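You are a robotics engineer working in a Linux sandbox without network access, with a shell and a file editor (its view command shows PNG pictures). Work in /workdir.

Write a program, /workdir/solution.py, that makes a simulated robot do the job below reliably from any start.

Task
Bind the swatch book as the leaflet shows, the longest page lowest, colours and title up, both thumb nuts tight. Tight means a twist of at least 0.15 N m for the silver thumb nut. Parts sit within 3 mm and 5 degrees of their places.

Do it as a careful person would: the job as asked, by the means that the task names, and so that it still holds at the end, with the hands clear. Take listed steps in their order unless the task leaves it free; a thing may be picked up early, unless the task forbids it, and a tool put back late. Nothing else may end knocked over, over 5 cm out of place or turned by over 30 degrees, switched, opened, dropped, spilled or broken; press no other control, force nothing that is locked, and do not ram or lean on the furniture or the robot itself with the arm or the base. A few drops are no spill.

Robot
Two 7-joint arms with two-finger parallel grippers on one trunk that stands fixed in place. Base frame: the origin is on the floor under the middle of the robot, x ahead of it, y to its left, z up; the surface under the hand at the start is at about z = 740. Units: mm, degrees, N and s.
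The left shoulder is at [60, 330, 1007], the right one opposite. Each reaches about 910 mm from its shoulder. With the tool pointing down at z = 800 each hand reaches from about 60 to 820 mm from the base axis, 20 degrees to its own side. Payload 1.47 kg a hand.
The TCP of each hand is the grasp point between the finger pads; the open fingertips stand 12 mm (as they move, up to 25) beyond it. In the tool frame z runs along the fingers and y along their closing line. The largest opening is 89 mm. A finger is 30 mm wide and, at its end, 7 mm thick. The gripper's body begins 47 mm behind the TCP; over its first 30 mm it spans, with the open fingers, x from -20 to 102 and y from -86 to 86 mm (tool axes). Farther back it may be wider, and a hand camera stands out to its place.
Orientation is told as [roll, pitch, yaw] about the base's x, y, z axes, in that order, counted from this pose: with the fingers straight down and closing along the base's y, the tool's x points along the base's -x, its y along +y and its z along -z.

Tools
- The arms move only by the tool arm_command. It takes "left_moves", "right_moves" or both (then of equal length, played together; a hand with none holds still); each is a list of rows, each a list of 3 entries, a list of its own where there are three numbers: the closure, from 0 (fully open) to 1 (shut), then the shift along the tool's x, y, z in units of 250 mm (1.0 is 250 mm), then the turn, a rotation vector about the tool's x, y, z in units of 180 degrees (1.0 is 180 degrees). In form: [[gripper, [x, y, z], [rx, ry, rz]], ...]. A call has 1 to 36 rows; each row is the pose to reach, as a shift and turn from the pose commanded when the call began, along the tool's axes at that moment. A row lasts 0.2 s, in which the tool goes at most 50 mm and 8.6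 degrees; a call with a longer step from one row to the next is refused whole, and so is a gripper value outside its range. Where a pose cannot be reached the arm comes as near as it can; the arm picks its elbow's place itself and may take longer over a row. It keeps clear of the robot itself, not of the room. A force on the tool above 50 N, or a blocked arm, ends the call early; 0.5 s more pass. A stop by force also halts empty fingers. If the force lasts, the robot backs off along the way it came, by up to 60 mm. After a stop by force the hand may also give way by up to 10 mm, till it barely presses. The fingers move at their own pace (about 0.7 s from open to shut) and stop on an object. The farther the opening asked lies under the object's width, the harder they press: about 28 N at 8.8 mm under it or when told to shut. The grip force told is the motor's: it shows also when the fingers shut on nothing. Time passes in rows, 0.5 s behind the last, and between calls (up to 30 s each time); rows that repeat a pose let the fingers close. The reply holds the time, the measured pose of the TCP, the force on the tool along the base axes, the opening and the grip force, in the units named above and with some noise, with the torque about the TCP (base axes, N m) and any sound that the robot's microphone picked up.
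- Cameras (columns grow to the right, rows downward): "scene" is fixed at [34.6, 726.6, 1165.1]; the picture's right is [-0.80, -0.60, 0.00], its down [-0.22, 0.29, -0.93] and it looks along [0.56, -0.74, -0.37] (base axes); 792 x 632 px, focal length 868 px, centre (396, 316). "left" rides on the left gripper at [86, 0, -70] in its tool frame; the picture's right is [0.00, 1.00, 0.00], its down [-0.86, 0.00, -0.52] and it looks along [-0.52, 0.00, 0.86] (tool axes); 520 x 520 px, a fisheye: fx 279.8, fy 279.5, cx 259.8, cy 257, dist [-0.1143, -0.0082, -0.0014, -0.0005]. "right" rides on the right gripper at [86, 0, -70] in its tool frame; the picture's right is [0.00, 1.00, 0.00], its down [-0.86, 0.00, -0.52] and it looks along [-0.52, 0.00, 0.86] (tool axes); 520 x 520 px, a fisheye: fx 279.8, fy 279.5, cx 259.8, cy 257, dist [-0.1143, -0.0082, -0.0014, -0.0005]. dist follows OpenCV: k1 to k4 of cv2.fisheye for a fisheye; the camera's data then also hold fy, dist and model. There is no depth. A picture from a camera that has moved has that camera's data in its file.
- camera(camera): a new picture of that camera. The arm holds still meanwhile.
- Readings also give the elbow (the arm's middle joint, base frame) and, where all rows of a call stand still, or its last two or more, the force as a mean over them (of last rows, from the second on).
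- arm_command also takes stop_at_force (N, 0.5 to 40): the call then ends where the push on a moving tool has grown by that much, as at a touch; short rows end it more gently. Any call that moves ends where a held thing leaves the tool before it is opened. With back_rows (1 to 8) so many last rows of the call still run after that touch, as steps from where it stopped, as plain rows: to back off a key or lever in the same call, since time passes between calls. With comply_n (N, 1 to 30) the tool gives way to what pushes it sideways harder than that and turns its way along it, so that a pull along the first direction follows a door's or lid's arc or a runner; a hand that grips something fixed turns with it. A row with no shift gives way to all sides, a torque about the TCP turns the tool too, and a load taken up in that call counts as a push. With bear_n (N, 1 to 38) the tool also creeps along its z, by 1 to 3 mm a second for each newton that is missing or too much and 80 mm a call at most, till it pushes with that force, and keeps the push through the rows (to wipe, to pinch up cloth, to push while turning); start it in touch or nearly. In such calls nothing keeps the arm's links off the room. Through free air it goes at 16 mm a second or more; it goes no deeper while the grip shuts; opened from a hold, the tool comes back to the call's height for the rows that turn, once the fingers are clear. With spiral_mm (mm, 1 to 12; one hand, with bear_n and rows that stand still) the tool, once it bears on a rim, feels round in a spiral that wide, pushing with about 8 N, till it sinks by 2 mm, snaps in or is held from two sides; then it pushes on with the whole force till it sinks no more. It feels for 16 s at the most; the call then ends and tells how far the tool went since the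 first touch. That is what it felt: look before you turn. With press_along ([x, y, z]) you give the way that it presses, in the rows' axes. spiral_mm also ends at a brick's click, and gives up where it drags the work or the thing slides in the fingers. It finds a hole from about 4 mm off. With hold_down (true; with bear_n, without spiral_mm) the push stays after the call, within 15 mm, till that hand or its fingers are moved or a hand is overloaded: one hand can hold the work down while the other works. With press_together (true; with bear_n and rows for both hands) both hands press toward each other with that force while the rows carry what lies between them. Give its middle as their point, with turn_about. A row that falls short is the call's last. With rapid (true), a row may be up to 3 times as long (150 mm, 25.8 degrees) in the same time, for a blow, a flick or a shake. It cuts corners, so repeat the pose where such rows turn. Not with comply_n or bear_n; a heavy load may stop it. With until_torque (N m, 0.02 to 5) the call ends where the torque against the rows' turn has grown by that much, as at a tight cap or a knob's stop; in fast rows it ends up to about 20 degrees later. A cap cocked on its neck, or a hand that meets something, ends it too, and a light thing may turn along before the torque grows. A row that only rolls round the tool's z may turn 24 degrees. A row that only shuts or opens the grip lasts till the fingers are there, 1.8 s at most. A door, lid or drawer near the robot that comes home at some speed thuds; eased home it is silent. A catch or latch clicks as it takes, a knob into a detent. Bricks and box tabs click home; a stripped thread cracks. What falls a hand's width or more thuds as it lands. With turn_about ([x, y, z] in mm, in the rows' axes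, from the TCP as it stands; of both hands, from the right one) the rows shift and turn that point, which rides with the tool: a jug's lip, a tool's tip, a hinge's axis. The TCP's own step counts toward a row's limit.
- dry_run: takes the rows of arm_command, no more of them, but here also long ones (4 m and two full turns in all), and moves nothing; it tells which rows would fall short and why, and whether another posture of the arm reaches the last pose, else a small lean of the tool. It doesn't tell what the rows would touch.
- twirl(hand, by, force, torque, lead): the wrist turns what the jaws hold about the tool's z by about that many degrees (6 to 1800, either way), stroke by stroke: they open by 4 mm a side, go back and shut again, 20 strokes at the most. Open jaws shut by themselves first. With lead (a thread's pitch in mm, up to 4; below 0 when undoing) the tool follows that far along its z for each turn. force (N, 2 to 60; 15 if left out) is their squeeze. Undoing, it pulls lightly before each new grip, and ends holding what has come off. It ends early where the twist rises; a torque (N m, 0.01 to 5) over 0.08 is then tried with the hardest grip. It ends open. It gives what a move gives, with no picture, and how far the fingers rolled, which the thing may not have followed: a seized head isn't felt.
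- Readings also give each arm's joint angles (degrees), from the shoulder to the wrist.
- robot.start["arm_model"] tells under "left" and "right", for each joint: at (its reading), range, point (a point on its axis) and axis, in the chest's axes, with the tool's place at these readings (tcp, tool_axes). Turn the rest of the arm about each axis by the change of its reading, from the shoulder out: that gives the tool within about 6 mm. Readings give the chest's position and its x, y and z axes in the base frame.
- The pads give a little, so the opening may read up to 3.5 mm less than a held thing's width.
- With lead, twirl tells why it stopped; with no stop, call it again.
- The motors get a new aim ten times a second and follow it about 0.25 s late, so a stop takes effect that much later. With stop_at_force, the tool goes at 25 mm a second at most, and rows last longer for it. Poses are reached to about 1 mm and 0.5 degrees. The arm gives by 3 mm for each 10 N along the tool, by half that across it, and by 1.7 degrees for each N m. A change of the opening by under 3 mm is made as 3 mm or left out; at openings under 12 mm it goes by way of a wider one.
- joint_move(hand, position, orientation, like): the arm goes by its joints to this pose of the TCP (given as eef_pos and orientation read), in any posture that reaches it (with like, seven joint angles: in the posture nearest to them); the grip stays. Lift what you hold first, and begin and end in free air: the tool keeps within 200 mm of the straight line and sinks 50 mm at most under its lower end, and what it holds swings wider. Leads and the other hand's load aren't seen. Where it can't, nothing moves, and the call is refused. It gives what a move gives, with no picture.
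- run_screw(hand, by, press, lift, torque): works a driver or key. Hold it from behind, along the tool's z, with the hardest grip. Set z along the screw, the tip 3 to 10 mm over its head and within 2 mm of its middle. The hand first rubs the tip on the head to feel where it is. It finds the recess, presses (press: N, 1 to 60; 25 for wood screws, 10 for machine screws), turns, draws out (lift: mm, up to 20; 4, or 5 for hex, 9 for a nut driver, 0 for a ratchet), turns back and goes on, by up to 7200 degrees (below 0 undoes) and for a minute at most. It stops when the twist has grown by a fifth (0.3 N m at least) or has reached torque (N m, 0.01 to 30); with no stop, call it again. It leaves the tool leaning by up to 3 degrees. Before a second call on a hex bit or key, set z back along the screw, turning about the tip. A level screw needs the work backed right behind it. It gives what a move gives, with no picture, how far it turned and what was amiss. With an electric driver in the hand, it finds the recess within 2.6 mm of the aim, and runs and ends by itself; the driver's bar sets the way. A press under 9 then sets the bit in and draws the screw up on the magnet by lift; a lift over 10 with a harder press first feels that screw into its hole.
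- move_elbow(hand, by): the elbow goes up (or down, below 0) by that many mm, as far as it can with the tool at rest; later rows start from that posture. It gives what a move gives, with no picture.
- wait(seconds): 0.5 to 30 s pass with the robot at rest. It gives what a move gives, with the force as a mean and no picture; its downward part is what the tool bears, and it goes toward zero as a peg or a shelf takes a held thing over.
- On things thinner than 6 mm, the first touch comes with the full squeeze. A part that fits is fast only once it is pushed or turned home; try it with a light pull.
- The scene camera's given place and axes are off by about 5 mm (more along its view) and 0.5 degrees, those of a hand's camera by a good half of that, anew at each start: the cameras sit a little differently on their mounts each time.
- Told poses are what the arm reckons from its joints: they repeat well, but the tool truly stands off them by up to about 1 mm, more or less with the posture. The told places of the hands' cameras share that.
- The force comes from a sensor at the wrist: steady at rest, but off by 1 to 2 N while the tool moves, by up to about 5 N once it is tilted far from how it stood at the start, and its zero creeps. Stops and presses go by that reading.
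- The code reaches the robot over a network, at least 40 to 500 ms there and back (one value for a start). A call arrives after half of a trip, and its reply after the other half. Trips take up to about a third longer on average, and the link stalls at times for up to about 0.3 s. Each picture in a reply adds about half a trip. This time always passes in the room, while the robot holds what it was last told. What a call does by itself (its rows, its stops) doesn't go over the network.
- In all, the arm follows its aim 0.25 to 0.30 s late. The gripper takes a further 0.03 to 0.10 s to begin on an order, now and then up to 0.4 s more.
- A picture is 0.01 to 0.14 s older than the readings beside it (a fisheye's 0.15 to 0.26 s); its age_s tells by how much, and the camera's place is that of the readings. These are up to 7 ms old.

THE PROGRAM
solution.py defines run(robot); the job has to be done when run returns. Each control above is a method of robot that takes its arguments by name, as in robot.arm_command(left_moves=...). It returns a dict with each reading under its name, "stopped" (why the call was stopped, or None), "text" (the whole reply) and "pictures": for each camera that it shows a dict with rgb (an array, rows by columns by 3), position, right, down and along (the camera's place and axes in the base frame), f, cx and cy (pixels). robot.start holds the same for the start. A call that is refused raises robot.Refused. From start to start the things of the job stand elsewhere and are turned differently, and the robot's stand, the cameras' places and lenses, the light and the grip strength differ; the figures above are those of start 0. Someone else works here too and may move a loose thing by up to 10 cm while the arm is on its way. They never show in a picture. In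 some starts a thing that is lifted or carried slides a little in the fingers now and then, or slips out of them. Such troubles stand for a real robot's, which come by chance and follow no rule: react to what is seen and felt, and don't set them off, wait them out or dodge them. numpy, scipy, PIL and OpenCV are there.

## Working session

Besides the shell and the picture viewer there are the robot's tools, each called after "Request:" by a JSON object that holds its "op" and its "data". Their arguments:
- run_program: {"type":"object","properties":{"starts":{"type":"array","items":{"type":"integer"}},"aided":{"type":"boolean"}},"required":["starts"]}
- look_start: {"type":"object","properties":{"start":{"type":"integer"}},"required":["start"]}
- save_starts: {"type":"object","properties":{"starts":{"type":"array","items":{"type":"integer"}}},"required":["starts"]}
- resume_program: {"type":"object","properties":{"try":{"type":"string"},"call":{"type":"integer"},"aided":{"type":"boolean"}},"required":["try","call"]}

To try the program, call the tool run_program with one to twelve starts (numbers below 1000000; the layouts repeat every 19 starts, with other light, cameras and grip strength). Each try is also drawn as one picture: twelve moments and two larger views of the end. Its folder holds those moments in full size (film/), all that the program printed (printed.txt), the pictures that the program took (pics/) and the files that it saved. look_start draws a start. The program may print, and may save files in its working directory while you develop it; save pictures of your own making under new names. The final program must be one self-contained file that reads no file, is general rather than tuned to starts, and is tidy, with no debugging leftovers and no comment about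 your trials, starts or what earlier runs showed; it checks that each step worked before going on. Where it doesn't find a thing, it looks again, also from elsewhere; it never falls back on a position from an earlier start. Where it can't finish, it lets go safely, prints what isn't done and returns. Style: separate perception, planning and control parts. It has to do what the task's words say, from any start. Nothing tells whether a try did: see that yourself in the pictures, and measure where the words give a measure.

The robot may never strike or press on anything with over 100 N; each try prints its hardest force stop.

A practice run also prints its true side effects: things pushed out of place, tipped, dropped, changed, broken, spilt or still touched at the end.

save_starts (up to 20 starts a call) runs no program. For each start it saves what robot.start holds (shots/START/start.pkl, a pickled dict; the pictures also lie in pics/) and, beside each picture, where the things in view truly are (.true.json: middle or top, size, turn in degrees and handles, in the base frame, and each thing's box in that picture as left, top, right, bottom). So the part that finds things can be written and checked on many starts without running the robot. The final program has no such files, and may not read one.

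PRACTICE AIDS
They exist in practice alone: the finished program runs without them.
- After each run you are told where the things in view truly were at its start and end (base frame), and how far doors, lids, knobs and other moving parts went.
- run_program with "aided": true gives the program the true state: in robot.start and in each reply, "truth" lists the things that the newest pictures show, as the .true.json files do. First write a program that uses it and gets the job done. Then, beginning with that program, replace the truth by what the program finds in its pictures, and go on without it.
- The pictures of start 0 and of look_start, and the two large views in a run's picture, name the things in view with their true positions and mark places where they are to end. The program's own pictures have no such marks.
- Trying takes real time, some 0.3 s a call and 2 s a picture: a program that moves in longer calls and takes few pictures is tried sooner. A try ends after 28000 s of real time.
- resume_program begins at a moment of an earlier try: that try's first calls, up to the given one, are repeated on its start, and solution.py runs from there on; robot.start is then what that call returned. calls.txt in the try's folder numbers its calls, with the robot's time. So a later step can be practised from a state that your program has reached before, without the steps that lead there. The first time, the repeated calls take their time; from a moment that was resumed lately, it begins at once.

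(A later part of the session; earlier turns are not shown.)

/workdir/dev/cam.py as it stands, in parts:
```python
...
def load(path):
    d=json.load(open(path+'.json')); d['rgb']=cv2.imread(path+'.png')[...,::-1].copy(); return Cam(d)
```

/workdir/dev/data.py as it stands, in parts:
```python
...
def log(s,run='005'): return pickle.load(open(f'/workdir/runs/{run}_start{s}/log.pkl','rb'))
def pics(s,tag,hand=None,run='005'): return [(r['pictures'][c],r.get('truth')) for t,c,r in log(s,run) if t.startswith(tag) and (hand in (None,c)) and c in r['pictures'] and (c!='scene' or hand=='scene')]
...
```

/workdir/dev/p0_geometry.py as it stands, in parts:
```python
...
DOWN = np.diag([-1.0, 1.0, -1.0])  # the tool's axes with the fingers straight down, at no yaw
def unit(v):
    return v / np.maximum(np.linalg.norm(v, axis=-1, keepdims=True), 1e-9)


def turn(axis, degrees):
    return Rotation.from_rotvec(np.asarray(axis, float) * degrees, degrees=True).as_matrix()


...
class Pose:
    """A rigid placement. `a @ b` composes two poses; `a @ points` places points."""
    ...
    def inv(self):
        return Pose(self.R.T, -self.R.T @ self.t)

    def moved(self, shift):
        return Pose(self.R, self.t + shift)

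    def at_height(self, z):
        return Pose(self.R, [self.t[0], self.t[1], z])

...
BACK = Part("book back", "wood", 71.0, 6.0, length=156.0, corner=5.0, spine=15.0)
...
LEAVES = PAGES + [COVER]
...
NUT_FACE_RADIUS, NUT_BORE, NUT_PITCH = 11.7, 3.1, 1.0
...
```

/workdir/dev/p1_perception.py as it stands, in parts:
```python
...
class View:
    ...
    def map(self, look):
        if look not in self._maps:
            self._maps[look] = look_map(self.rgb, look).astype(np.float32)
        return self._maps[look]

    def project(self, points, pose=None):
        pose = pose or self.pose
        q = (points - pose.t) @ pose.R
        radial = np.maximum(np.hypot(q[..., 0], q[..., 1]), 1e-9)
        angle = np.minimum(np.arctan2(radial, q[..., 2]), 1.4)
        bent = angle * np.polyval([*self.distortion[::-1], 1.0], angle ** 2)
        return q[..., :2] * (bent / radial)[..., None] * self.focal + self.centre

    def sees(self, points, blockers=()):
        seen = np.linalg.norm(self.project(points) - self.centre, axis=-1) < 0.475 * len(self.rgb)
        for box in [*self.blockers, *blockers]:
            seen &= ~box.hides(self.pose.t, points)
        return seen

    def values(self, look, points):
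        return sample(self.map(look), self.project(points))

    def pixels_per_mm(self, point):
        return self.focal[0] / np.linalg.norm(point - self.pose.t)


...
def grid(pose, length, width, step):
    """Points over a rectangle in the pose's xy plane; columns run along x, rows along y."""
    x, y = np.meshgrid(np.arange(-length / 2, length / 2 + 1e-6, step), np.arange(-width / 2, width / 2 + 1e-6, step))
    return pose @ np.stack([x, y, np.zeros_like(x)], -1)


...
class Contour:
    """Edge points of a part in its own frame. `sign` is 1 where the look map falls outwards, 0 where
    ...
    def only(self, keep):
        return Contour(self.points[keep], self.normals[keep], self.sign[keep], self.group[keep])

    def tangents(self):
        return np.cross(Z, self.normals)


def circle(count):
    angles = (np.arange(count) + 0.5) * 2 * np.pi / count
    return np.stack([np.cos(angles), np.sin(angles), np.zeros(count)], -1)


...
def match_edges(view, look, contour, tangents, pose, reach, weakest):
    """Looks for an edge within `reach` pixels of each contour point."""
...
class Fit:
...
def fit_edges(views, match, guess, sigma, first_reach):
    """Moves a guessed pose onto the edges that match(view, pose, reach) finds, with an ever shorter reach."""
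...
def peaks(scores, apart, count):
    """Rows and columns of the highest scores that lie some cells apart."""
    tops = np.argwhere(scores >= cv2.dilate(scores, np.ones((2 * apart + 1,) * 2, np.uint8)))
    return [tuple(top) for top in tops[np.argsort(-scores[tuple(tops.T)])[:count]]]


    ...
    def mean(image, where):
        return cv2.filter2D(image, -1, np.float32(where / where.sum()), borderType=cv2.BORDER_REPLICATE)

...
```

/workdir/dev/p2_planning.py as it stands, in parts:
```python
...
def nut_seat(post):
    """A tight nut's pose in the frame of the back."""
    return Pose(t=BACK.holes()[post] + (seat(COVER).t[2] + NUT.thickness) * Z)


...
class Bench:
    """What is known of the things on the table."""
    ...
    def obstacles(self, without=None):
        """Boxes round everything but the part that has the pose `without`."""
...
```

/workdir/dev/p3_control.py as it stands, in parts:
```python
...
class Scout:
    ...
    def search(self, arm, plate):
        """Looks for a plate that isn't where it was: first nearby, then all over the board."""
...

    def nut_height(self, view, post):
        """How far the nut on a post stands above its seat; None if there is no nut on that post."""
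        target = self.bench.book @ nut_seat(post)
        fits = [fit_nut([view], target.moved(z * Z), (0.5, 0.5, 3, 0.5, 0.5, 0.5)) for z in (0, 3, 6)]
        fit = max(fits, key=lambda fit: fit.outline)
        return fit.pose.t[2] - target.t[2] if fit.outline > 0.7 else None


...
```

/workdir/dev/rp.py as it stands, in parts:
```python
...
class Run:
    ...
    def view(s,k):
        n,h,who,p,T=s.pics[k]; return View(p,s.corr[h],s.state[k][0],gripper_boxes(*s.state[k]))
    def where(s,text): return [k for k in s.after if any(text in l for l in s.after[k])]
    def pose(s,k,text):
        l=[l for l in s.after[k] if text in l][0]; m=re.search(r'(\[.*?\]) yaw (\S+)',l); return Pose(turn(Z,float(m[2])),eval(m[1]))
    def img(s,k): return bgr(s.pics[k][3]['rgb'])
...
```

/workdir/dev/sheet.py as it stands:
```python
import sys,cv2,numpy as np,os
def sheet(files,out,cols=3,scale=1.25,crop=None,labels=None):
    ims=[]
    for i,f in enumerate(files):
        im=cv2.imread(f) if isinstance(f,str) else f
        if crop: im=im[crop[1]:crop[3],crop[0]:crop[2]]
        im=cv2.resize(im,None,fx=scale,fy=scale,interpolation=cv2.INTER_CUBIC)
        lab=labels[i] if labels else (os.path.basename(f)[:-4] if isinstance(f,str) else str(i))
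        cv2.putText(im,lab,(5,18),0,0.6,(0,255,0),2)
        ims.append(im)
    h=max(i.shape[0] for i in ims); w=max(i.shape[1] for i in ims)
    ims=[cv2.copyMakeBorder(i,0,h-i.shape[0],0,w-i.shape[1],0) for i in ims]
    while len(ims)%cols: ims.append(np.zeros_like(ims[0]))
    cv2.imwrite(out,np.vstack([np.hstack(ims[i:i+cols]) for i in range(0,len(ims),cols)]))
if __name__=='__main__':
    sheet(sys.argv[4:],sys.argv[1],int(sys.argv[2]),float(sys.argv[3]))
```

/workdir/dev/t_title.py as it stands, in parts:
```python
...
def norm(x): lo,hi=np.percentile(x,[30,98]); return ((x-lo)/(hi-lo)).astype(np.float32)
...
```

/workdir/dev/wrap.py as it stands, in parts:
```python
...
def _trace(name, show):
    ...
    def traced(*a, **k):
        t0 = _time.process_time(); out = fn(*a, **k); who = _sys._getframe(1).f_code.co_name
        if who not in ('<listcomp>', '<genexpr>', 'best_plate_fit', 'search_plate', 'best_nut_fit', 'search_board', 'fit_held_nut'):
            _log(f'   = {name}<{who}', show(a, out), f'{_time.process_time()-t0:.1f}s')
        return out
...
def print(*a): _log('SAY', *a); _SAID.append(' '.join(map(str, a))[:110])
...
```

```bash
cd /workdir/dev; cat > a.py <<'E'
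from rp import *
import rp
H=[];Ly=[];S=[]
for d in sorted(glob.glob('/workdir/runs/013_*')):
    r=Run(d.split('/')[-1])
    for k in r.where('fit_held_nut')[:6]: H.append((r.view(k),r.pose(k,'fit_held_nut')))
    for k in r.where('fit_nut<examine_nut')[:3]: Ly.append(([r.view(k-1),r.view(k)],r.pose(k,'fit_nut<examine_nut')))
    for k in r.where('fit_nut<nut_height'):
        l=[l for l in r.after[k] if 'nut_height' in l][0]
        if float(re.search(r'out (\S+)',l)[1])>0.7: S.append((r.view(k),r.pose(k,'fit_plate<locate_book')@nut_seat(0 if r.pics[k][1]=='left' else 1)))
def make(f):
    def m(view,pose,reach):
        eye=pose.inv()@view.pose.t
        rim,bore=circle(40),circle(20); s=f(rim@unit(eye*[1,1,0]))[:,None]
        group=np.repeat([0,1],[40,20])
        c=Contour(np.vstack([11*rim+s*(rim-Z),NUT_BORE*bore]),np.vstack([rim,-bore]),1.0*group,group)
        c=c.only(view.sees(pose@c.points))
        return [match_edges(view,'light',c,c.tangents(),pose,max(reach*view.pixels_per_mm(pose.t),2.0),4.0)]
    return m
def st(a): a=np.array(a); return ' '.join(f'{m:.2f}±{s:.2f}' for m,s in zip(a.mean(0),a.std(0)))+f' min {a[:,-1].min():.2f}'
for name,m in [('old',match_nut)]+[(f'{a},{b}',make(lambda c,a=a,b=b:np.clip(a+b*c,0,1))) for a,b in ((0,0),(1,0),(.5,.5),(0,1),(-1,2.4),(-2,3.6),(.3,.7),(.6,.4))]:
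    A=[]
    for v,p in H:
        face=Pose(v.tool.R@DOWN,p.t); f=fit_edges([v],m,face,(3,3,.05,.1,8,.1),3)
        A.append((np.degrees((v.tool.R.T@f.pose.R[:,2])[0]),(v.tool.R.T@(f.pose.t-p.t))[0],f.outline))
    B=[]
    for vs,p in Ly:
        f=fit_edges(vs,m,p,(5,5,5,20,20,20),2); B.append((f.pose.tilt,f.pose.t[2]-762,f.outline))
    C=[]
    for v,p in S:
        f=fit_edges([v],m,p,(.5,.5,3,.5,.5,.5),2); C.append((f.pose.t[2]-p.t[2],f.outline))
    print(name,'| held',st(A),'| lying',st(B),'| seated',st(C))
E
python a.py
```

```text
old | held -2.72±1.42 -0.11±0.13 0.80±0.10 min 0.54 | lying 3.67±1.32 -1.15±0.99 0.96±0.04 min 0.84 | seated -1.14±0.41 0.99±0.01 min 0.95
0,0 | held 0.75±0.80 -0.02±0.15 0.90±0.06 min 0.79 | lying 1.74±1.16 -0.41±0.92 0.68±0.15 min 0.10 | seated -0.29±0.42 0.61±0.10 min 0.44
1,0 | held 1.06±0.81 0.01±0.16 0.80±0.06 min 0.66 | lying 3.24±0.91 -0.38±0.95 0.96±0.08 min 0.53 | seated -0.35±0.42 1.00±0.01 min 0.97
0.5,0.5 | held 1.18±0.86 0.03±0.16 0.79±0.05 min 0.62 | lying 2.50±0.75 -0.11±0.94 0.96±0.04 min 0.79 | seated -0.27±0.42 0.96±0.03 min 0.93
0,1 | held 1.30±0.86 0.02±0.16 0.77±0.05 min 0.66 | lying 2.42±1.52 -0.20±0.95 0.89±0.07 min 0.65 | seated -0.27±0.42 0.79±0.04 min 0.72
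-1,2.4 | held 1.06±0.84 -0.01±0.16 0.87±0.04 min 0.76 | lying 2.47±1.79 -0.16±0.94 0.84±0.08 min 0.57 | seated -0.28±0.42 0.76±0.04 min 0.69
-2,3.6 | held 1.04±0.83 0.00±0.16 0.88±0.04 min 0.76 | lying 2.61±1.84 -0.16±0.93 0.83±0.06 min 0.69 | seated -0.28±0.42 0.75±0.05 min 0.68
0.3,0.7 | held 1.26±0.86 0.02±0.16 0.77±0.05 min 0.65 | lying 2.24±1.16 -0.14±0.94 0.94±0.05 min 0.78 | seated -0.26±0.42 0.90±0.04 min 0.80
0.6,0.4 | held 1.15±0.84 0.03±0.16 0.80±0.05 min 0.62 | lying 2.66±0.76 -0.16±0.94 0.97±0.04 min 0.81 | seated -0.27±0.42 0.98±0.02 min 0.93
```

```bash
cd /workdir/dev; cat > a.py <<'E'
from rp import *
ims=[]
r=Run('013_start50')
ks=[k for k in r.after if 'overviews' in r.pics[k][2] and r.pics[k][1]=='left'][:4]
for k in ks:
    v=r.view(k); im=r.img(k).copy(); c=v.project(np.array([389.4,108.2,755.6])); cv2.circle(im,tuple(map(int,c)),26,(0,255,0),1); ims.append(im)
    print(k,[l[:260] for l in r.after[k+1] if 'nut_cand' in l])
for n in ('011_start26','011_start31'):
    r=Run(n); ks=[k for k in r.after if 'overviews' in r.pics[k][2]]; print(n,[(k,r.pics[k][1]) for k in ks])
    for k in ks: 
        for l in r.after[k]:
            if 'nut_cand' in l: print(k,l[:200])
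    ims.append(r.img(ks[2]))
sheet(ims,"/workdir/v/a.png",3,1)
E
python a.py
```

```text
0 ['   = nut_candidates<survey [(1.3, [647.0, 370.0]), (0.94, [589.0, 393.0])] 0.1s']
39 ['   = nut_candidates<find_nuts [(0.79, [642.0, 368.0]), (0.78, [566.0, 331.0]), (0.64, [545.0, -183.0]), (0.63, [824.0, -189.0]), (0.63, [607.0, -81.0]), (0.62, [553.0, 142.0]), (0.62, [796.0, -180.0]), (0.61, [685.0, 280.0]), (0.6, [421.0, 417.0]), (0.58, [771']
50 ['   = nut_candidates<find_nuts [(1.37, [644.0, 366.0]), (0.66, [644.0, 171.0]), (0.66, [353.0, 22.0]), (0.66, [621.0, -80.0]), (0.63, [433.0, 421.0]), (0.62, [558.0, -181.0]), (0.61, [337.0, 354.0]), (0.6, [551.0, 58.0]), (0.58, [604.0, 542.0]), (0.57, [525.0, ']
61 ['   = nut_candidates<find_nuts [(1.22, [643.0, 368.0]), (0.73, [667.0, 396.0]), (0.69, [568.0, 340.0]), (0.69, [392.0, 102.0]), (0.67, [684.0, 540.0]), (0.66, [754.0, -21.0]), (0.66, [784.0, 54.0]), (0.66, [759.0, -42.0]), (0.65, [736.0, 65.0]), (0.64, [507.0, ']
011_start26 [(0, 'left'), (1, 'right'), (39, 'left'), (40, 'right'), (66, 'left'), (67, 'right'), (73, 'left'), (74, 'right'), (84, 'left'), (85, 'right'), (95, 'left'), (96, 'right'), (106, 'left'), (107, 'right'), (118, 'left'), (119, 'right'), (129, 'left'), (130, 'right'), (140, 'left'), (141, 'right'), (151, 'left'), (152, 'right'), (163, 'left'), (164, 'right'), (174, 'left'), (175, 'right'), (185, 'left'), (186, 'right')]
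1    = nut_candidates<survey [(0.89, [546.0, 224.0]), (0.8, [358.0, -262.0])] 0.2s
40    = nut_candidates<find_nuts [(1.32, [310.0, -29.0]), (0.69, [304.0, 242.0]), (0.65, [455.0, -7.0]), (0.63, [457.0, 22.0]), (0.63, [652.0, 16.0]), (0.63, [398.0, 293.0]), (0.62, [642.0, -317.0]), (0.
74    = nut_candidates<find_nuts [(1.33, [359.0, -9.0]), (1.24, [358.0, -39.0]), (1.06, [278.0, -87.0]), (0.72, [501.0, -403.0]), (0.72, [594.0, -426.0]), (0.67, [693.0, 374.0]), (0.64, [516.0, 172.0]), 
85    = nut_candidates<find_nuts [(1.28, [328.0, -16.0]), (1.2, [254.0, -106.0]), (0.63, [299.0, 86.0]), (0.63, [217.0, -310.0]), (0.62, [283.0, -33.0]), (0.62, [416.0, 95.0]), (0.61, [532.0, 170.0]), (0
96    = nut_candidates<find_nuts [(1.2, [351.0, 5.0]), (1.09, [352.0, -52.0]), (1.06, [273.0, -74.0]), (0.76, [275.0, -117.0]), (0.76, [542.0, 78.0]), (0.75, [634.0, 225.0]), (0.71, [368.0, -391.0]), (0.
107    = nut_candidates<find_nuts [(1.31, [329.0, -9.0]), (1.16, [327.0, -42.0]), (1.13, [255.0, -113.0]), (0.63, [479.0, 391.0]), (0.62, [297.0, 93.0]), (0.61, [461.0, -240.0]), (0.6, [289.0, 128.0]), (0
119    = nut_candidates<find_nuts [(1.3, [358.0, -9.0]), (1.25, [358.0, -39.0]), (1.12, [277.0, -87.0]), (0.75, [629.0, -300.0]), (0.74, [667.0, 327.0]), (0.74, [460.0, -395.0]), (0.67, [645.0, -346.0]), 
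130    = nut_candidates<find_nuts [(1.28, [328.0, -16.0]), (1.18, [253.0, -108.0]), (0.73, [638.0, 366.0]), (0.71, [576.0, -443.0]), (0.66, [377.0, -432.0]), (0.63, [307.0, 303.0]), (0.63, [532.0, 169.0])
141    = nut_candidates<find_nuts [(1.23, [351.0, 5.0]), (1.08, [351.0, -51.0]), (1.07, [273.0, -74.0]), (0.87, [282.0, 95.0]), (0.77, [275.0, -117.0]), (0.75, [476.0, -256.0]), (0.75, [573.0, 150.0]), (0
152    = nut_candidates<find_nuts [(1.32, [328.0, -9.0]), (1.19, [328.0, -41.0]), (1.13, [255.0, -112.0]), (0.69, [298.0, 156.0]), (0.63, [285.0, -14.0]), (0.63, [412.0, 295.0]), (0.62, [316.0, -86.0]), (
164    = nut_candidates<find_nuts [(1.31, [358.0, -9.0]), (1.26, [358.0, -39.0]), (1.13, [277.0, -87.0]), (0.68, [647.0, -384.0]), (0.66, [554.0, 87.0]), (0.63, [448.0, -237.0]), (0.63, [699.0, 318.0]), (
175    = nut_candidates<find_nuts [(1.28, [328.0, -16.0]), (1.2, [255.0, -105.0]), (0.68, [298.0, 119.0]), (0.66, [644.0, -439.0]), (0.66, [553.0, 5.0]), (0.61, [353.0, -286.0]), (0.6, [532.0, 170.0]), (0
186    = nut_candidates<find_nuts [(1.19, [351.0, 5.0]), (1.07, [273.0, -74.0]), (1.06, [352.0, -52.0]), (0.82, [394.0, -403.0]), (0.78, [275.0, -118.0]), (0.75, [295.0, 367.0]), (0.73, [515.0, -320.0]), 
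011_start31 [(0, 'left'), (1, 'right'), (2, 'left'), (3, 'right'), (41, 'left'), (42, 'right'), (51, 'left'), (52, 'right'), (62, 'left'), (63, 'right'), (73, 'left'), (74, 'right')]
3    = nut_candidates<survey [(1.08, [640.0, 365.0]), (0.9, [584.0, 389.0])] 0.1s
42    = nut_candidates<find_nuts [(1.09, [646.0, 366.0]), (0.68, [678.0, 531.0]), (0.68, [551.0, 143.0]), (0.66, [567.0, 330.0]), (0.66, [659.0, 412.0]), (0.64, [421.0, 416.0]), (0.64, [631.0, 179.0]), (
52    = nut_candidates<find_nuts [(1.4, [645.0, 368.0]), (0.68, [387.0, -69.0]), (0.65, [379.0, -28.0]), (0.65, [559.0, -183.0]), (0.64, [391.0, -95.0]), (0.63, [622.0, -80.0]), (0.62, [435.0, 423.0]), (
63    = nut_candidates<find_nuts [(1.26, [642.0, 366.0]), (0.73, [787.0, -208.0]), (0.7, [640.0, -98.0]), (0.68, [667.0, 405.0]), (0.68, [567.0, 340.0]), (0.68, [653.0, -161.0]), (0.67, [758.0, -40.0]), 
74    = nut_candidates<find_nuts [(1.37, [645.0, 368.0]), (0.76, [385.0, -96.0]), (0.68, [380.0, -41.0]), (0.68, [433.0, 425.0]), (0.63, [355.0, 65.0]), (0.63, [404.0, -211.0]), (0.62, [621.0, -82.0]), (
```

View /workdir/v/a.png

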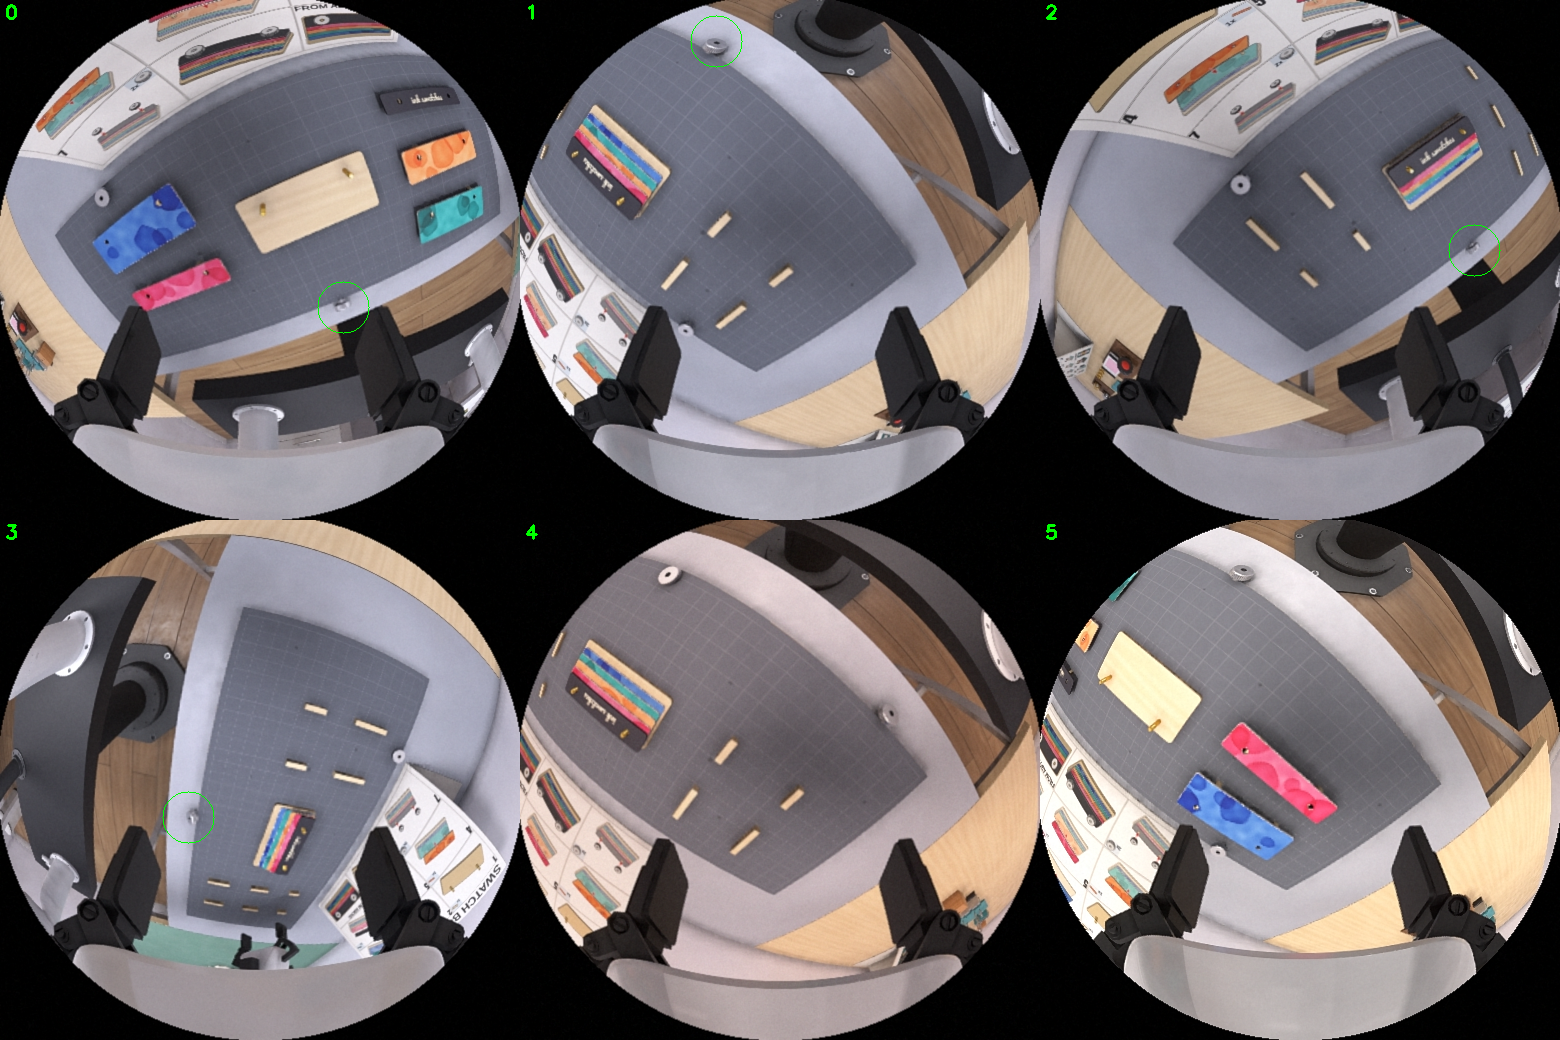

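```bash
cd /workdir/dev; cat data.py | head -30; ls ../shots | tr '\n' ' '; cat > a.py <<'E'
from rp import *
import json
def nuts_true(n):
    out={}
    for f in glob.glob(f'/workdir/shots/{n%19}/pics/*.true.json'):
        T=json.load(open(f)); T=T if isinstance(T,list) else T.get('things',T)
        for t in T:
            if 'nut' in t['name']: out[tuple(t['centre'])]=1
    return np.array(list(out))
def seen_cells(view, points, blockers, margin):
    seen = cv2.resize(view.sees(points[::4, ::4], blockers).astype(np.uint8), points.shape[1::-1])
    return cv2.erode(seen, cv2.getStructuringElement(cv2.MORPH_ELLIPSE, (2 * margin + 1,) * 2))
def small_things(views, area, size, known, count):
    points = grid(area, *size, 1.0)
    total, weight = np.zeros((2, *points.shape[:2]), np.float32)
    for view in views:
        seen = seen_cells(view, points, known, 20)
        busy = cv2.cornerMinEigenVal(np.log(np.maximum(view.values("light", points), 0) + 30), 19)
        total += seen * np.sqrt(np.abs(busy)); weight += seen
    scores = 1e3*total / (weight + 0.5)
    return [(float(scores[cell]), points[cell]) for cell in peaks(scores, 25, count)],scores
ims=[]
for name in ('013_start50','011_start31','011_start26','013_start38','013_start51','013_start42'):
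    r=Run(name); N=nuts_true(int(name.split('start')[1])); b=Bench()
    for l in r.lines:
        m=re.match(r'   = search_board<survey (\[.*?\]) yaw (\S+)',l)
        if m: b.board=Pose(turn(Z,float(m[2])),eval(m[1]))
        m=re.match(r'   = search_plate<survey (.*?) (\[.*?\]) yaw (\S+)',l)
        if m: b.plates[[p for p in [BACK]+LEAVES if p.name==m[1]][0]]=Pose(turn(Z,float(m[3])),eval(m[2]))
    b.rails={leaf:b.plates[leaf].at_height(759) for leaf in LEAVES}
    for k in r.where('nut_candidates')[:4 if '26' not in name else 2]:
        b.bound=LEAVES[:] if k>10 else []
        t0=time.time(); c,s=small_things([r.view(k-1),r.view(k)],b.board.moved(5*Z),(780,340),b.obstacles(),5)
        print(name,k,[(round(s,1),'NUT' if np.linalg.norm(N[:,:2]-p[:2],axis=1).min()<20 else p[:2].round().tolist()) for s,p in c],round(time.time()-t0,1))
        if len(ims)<9: ims.append(cv2.cvtColor(np.uint8(np.clip(s*8,0,255)),cv2.COLOR_GRAY2BGR))
sheet(ims,"/workdir/v/a.png",3,.6)
E
python a.py
```

```text
import pickle,numpy as np,cv2,sys
sys.path.insert(0,'/workdir/dev')
from sheet import sheet
STARTS=[0,2,7,12,5,6,15,16,17]
def log(s,run='005'): return pickle.load(open(f'/workdir/runs/{run}_start{s}/log.pkl','rb'))
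def pics(s,tag,hand=None,run='005'): return [(r['pictures'][c],r.get('truth')) for t,c,r in log(s,run) if t.startswith(tag) and (hand in (None,c)) and c in r['pictures'] and (c!='scene' or hand=='scene')]
def bgr(x): return np.ascontiguousarray(x[...,::-1])
0 1 10 11 12 13 14 15 16 17 18 2 3 4 5 6 7 8 9 013_start50 1 [(151.2, 'NUT'), (59.7, 'NUT'), (49.5, [622.0, 494.0]), (42.0, [484.0, -243.0]), (36.0, [759.0, -189.0])] 0.2
013_start50 40 [(97.0, 'NUT'), (96.1, 'NUT'), (49.3, [618.0, 495.0]), (39.5, [478.0, -240.0]), (38.5, [751.0, -187.0])] 0.2
013_start50 51 [(150.9, 'NUT'), (60.5, 'NUT'), (48.4, [624.0, 495.0]), (42.6, [349.0, 441.0]), (38.1, [757.0, -186.0])] 0.2
013_start50 62 [(96.4, 'NUT'), (48.7, 'NUT'), (42.7, [344.0, 444.0]), (42.4, [480.0, -244.0]), (41.3, [755.0, -190.0])] 0.2
011_start31 3 [(133.0, 'NUT'), (124.5, 'NUT'), (113.5, [544.0, 54.0]), (108.6, [516.0, 194.0]), (50.8, [620.0, 494.0])] 0.2
011_start31 42 [(132.7, 'NUT'), (125.9, 'NUT'), (53.7, [347.0, 440.0]), (51.0, [620.0, 494.0]), (45.1, [479.0, -240.0])] 0.2
011_start31 52 [(185.5, 'NUT'), (76.6, 'NUT'), (53.6, [350.0, 445.0]), (53.3, [626.0, 498.0]), (42.2, [760.0, -185.0])] 0.2
011_start31 63 [(123.4, 'NUT'), (57.1, 'NUT'), (50.8, [617.0, 498.0]), (49.3, [341.0, 444.0]), (47.5, [754.0, -188.0])] 0.2
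011_start26 1 [(77.5, 'NUT'), (49.0, [619.0, 316.0]), (47.7, [453.0, 102.0]), (46.2, [339.0, 335.0]), (38.1, 'NUT')] 0.2
011_start26 40 [(169.3, 'NUT'), (61.6, 'NUT'), (42.4, [330.0, 336.0]), (41.3, [610.0, 316.0]), (33.0, [281.0, -355.0])] 0.2
013_start38 1 [(209.2, 'NUT'), (120.7, 'NUT'), (56.2, [662.0, 428.0]), (47.0, [482.0, -298.0]), (45.4, [760.0, -258.0])] 0.2
013_start38 40 [(140.5, 'NUT'), (123.2, 'NUT'), (52.2, [656.0, 431.0]), (50.5, [475.0, -296.0]), (49.2, [381.0, 392.0])] 0.2
013_start51 1 [(241.3, 'NUT'), (133.4, [517.0, 63.0]), (131.9, 'NUT'), (96.5, [513.0, -85.0]), (80.7, [452.0, 61.0])] 0.2
013_start51 54 [(195.3, [576.0, 48.0]), (130.8, [583.0, -127.0]), (115.2, [637.0, -56.0]), (72.0, [581.0, -87.0]), (53.9, [611.0, 340.0])] 0.2
013_start42 1 [(170.3, 'NUT'), (133.7, 'NUT'), (52.7, [526.0, -306.0]), (47.0, [801.0, -251.0]), (37.6, [671.0, 432.0])] 0.2
```

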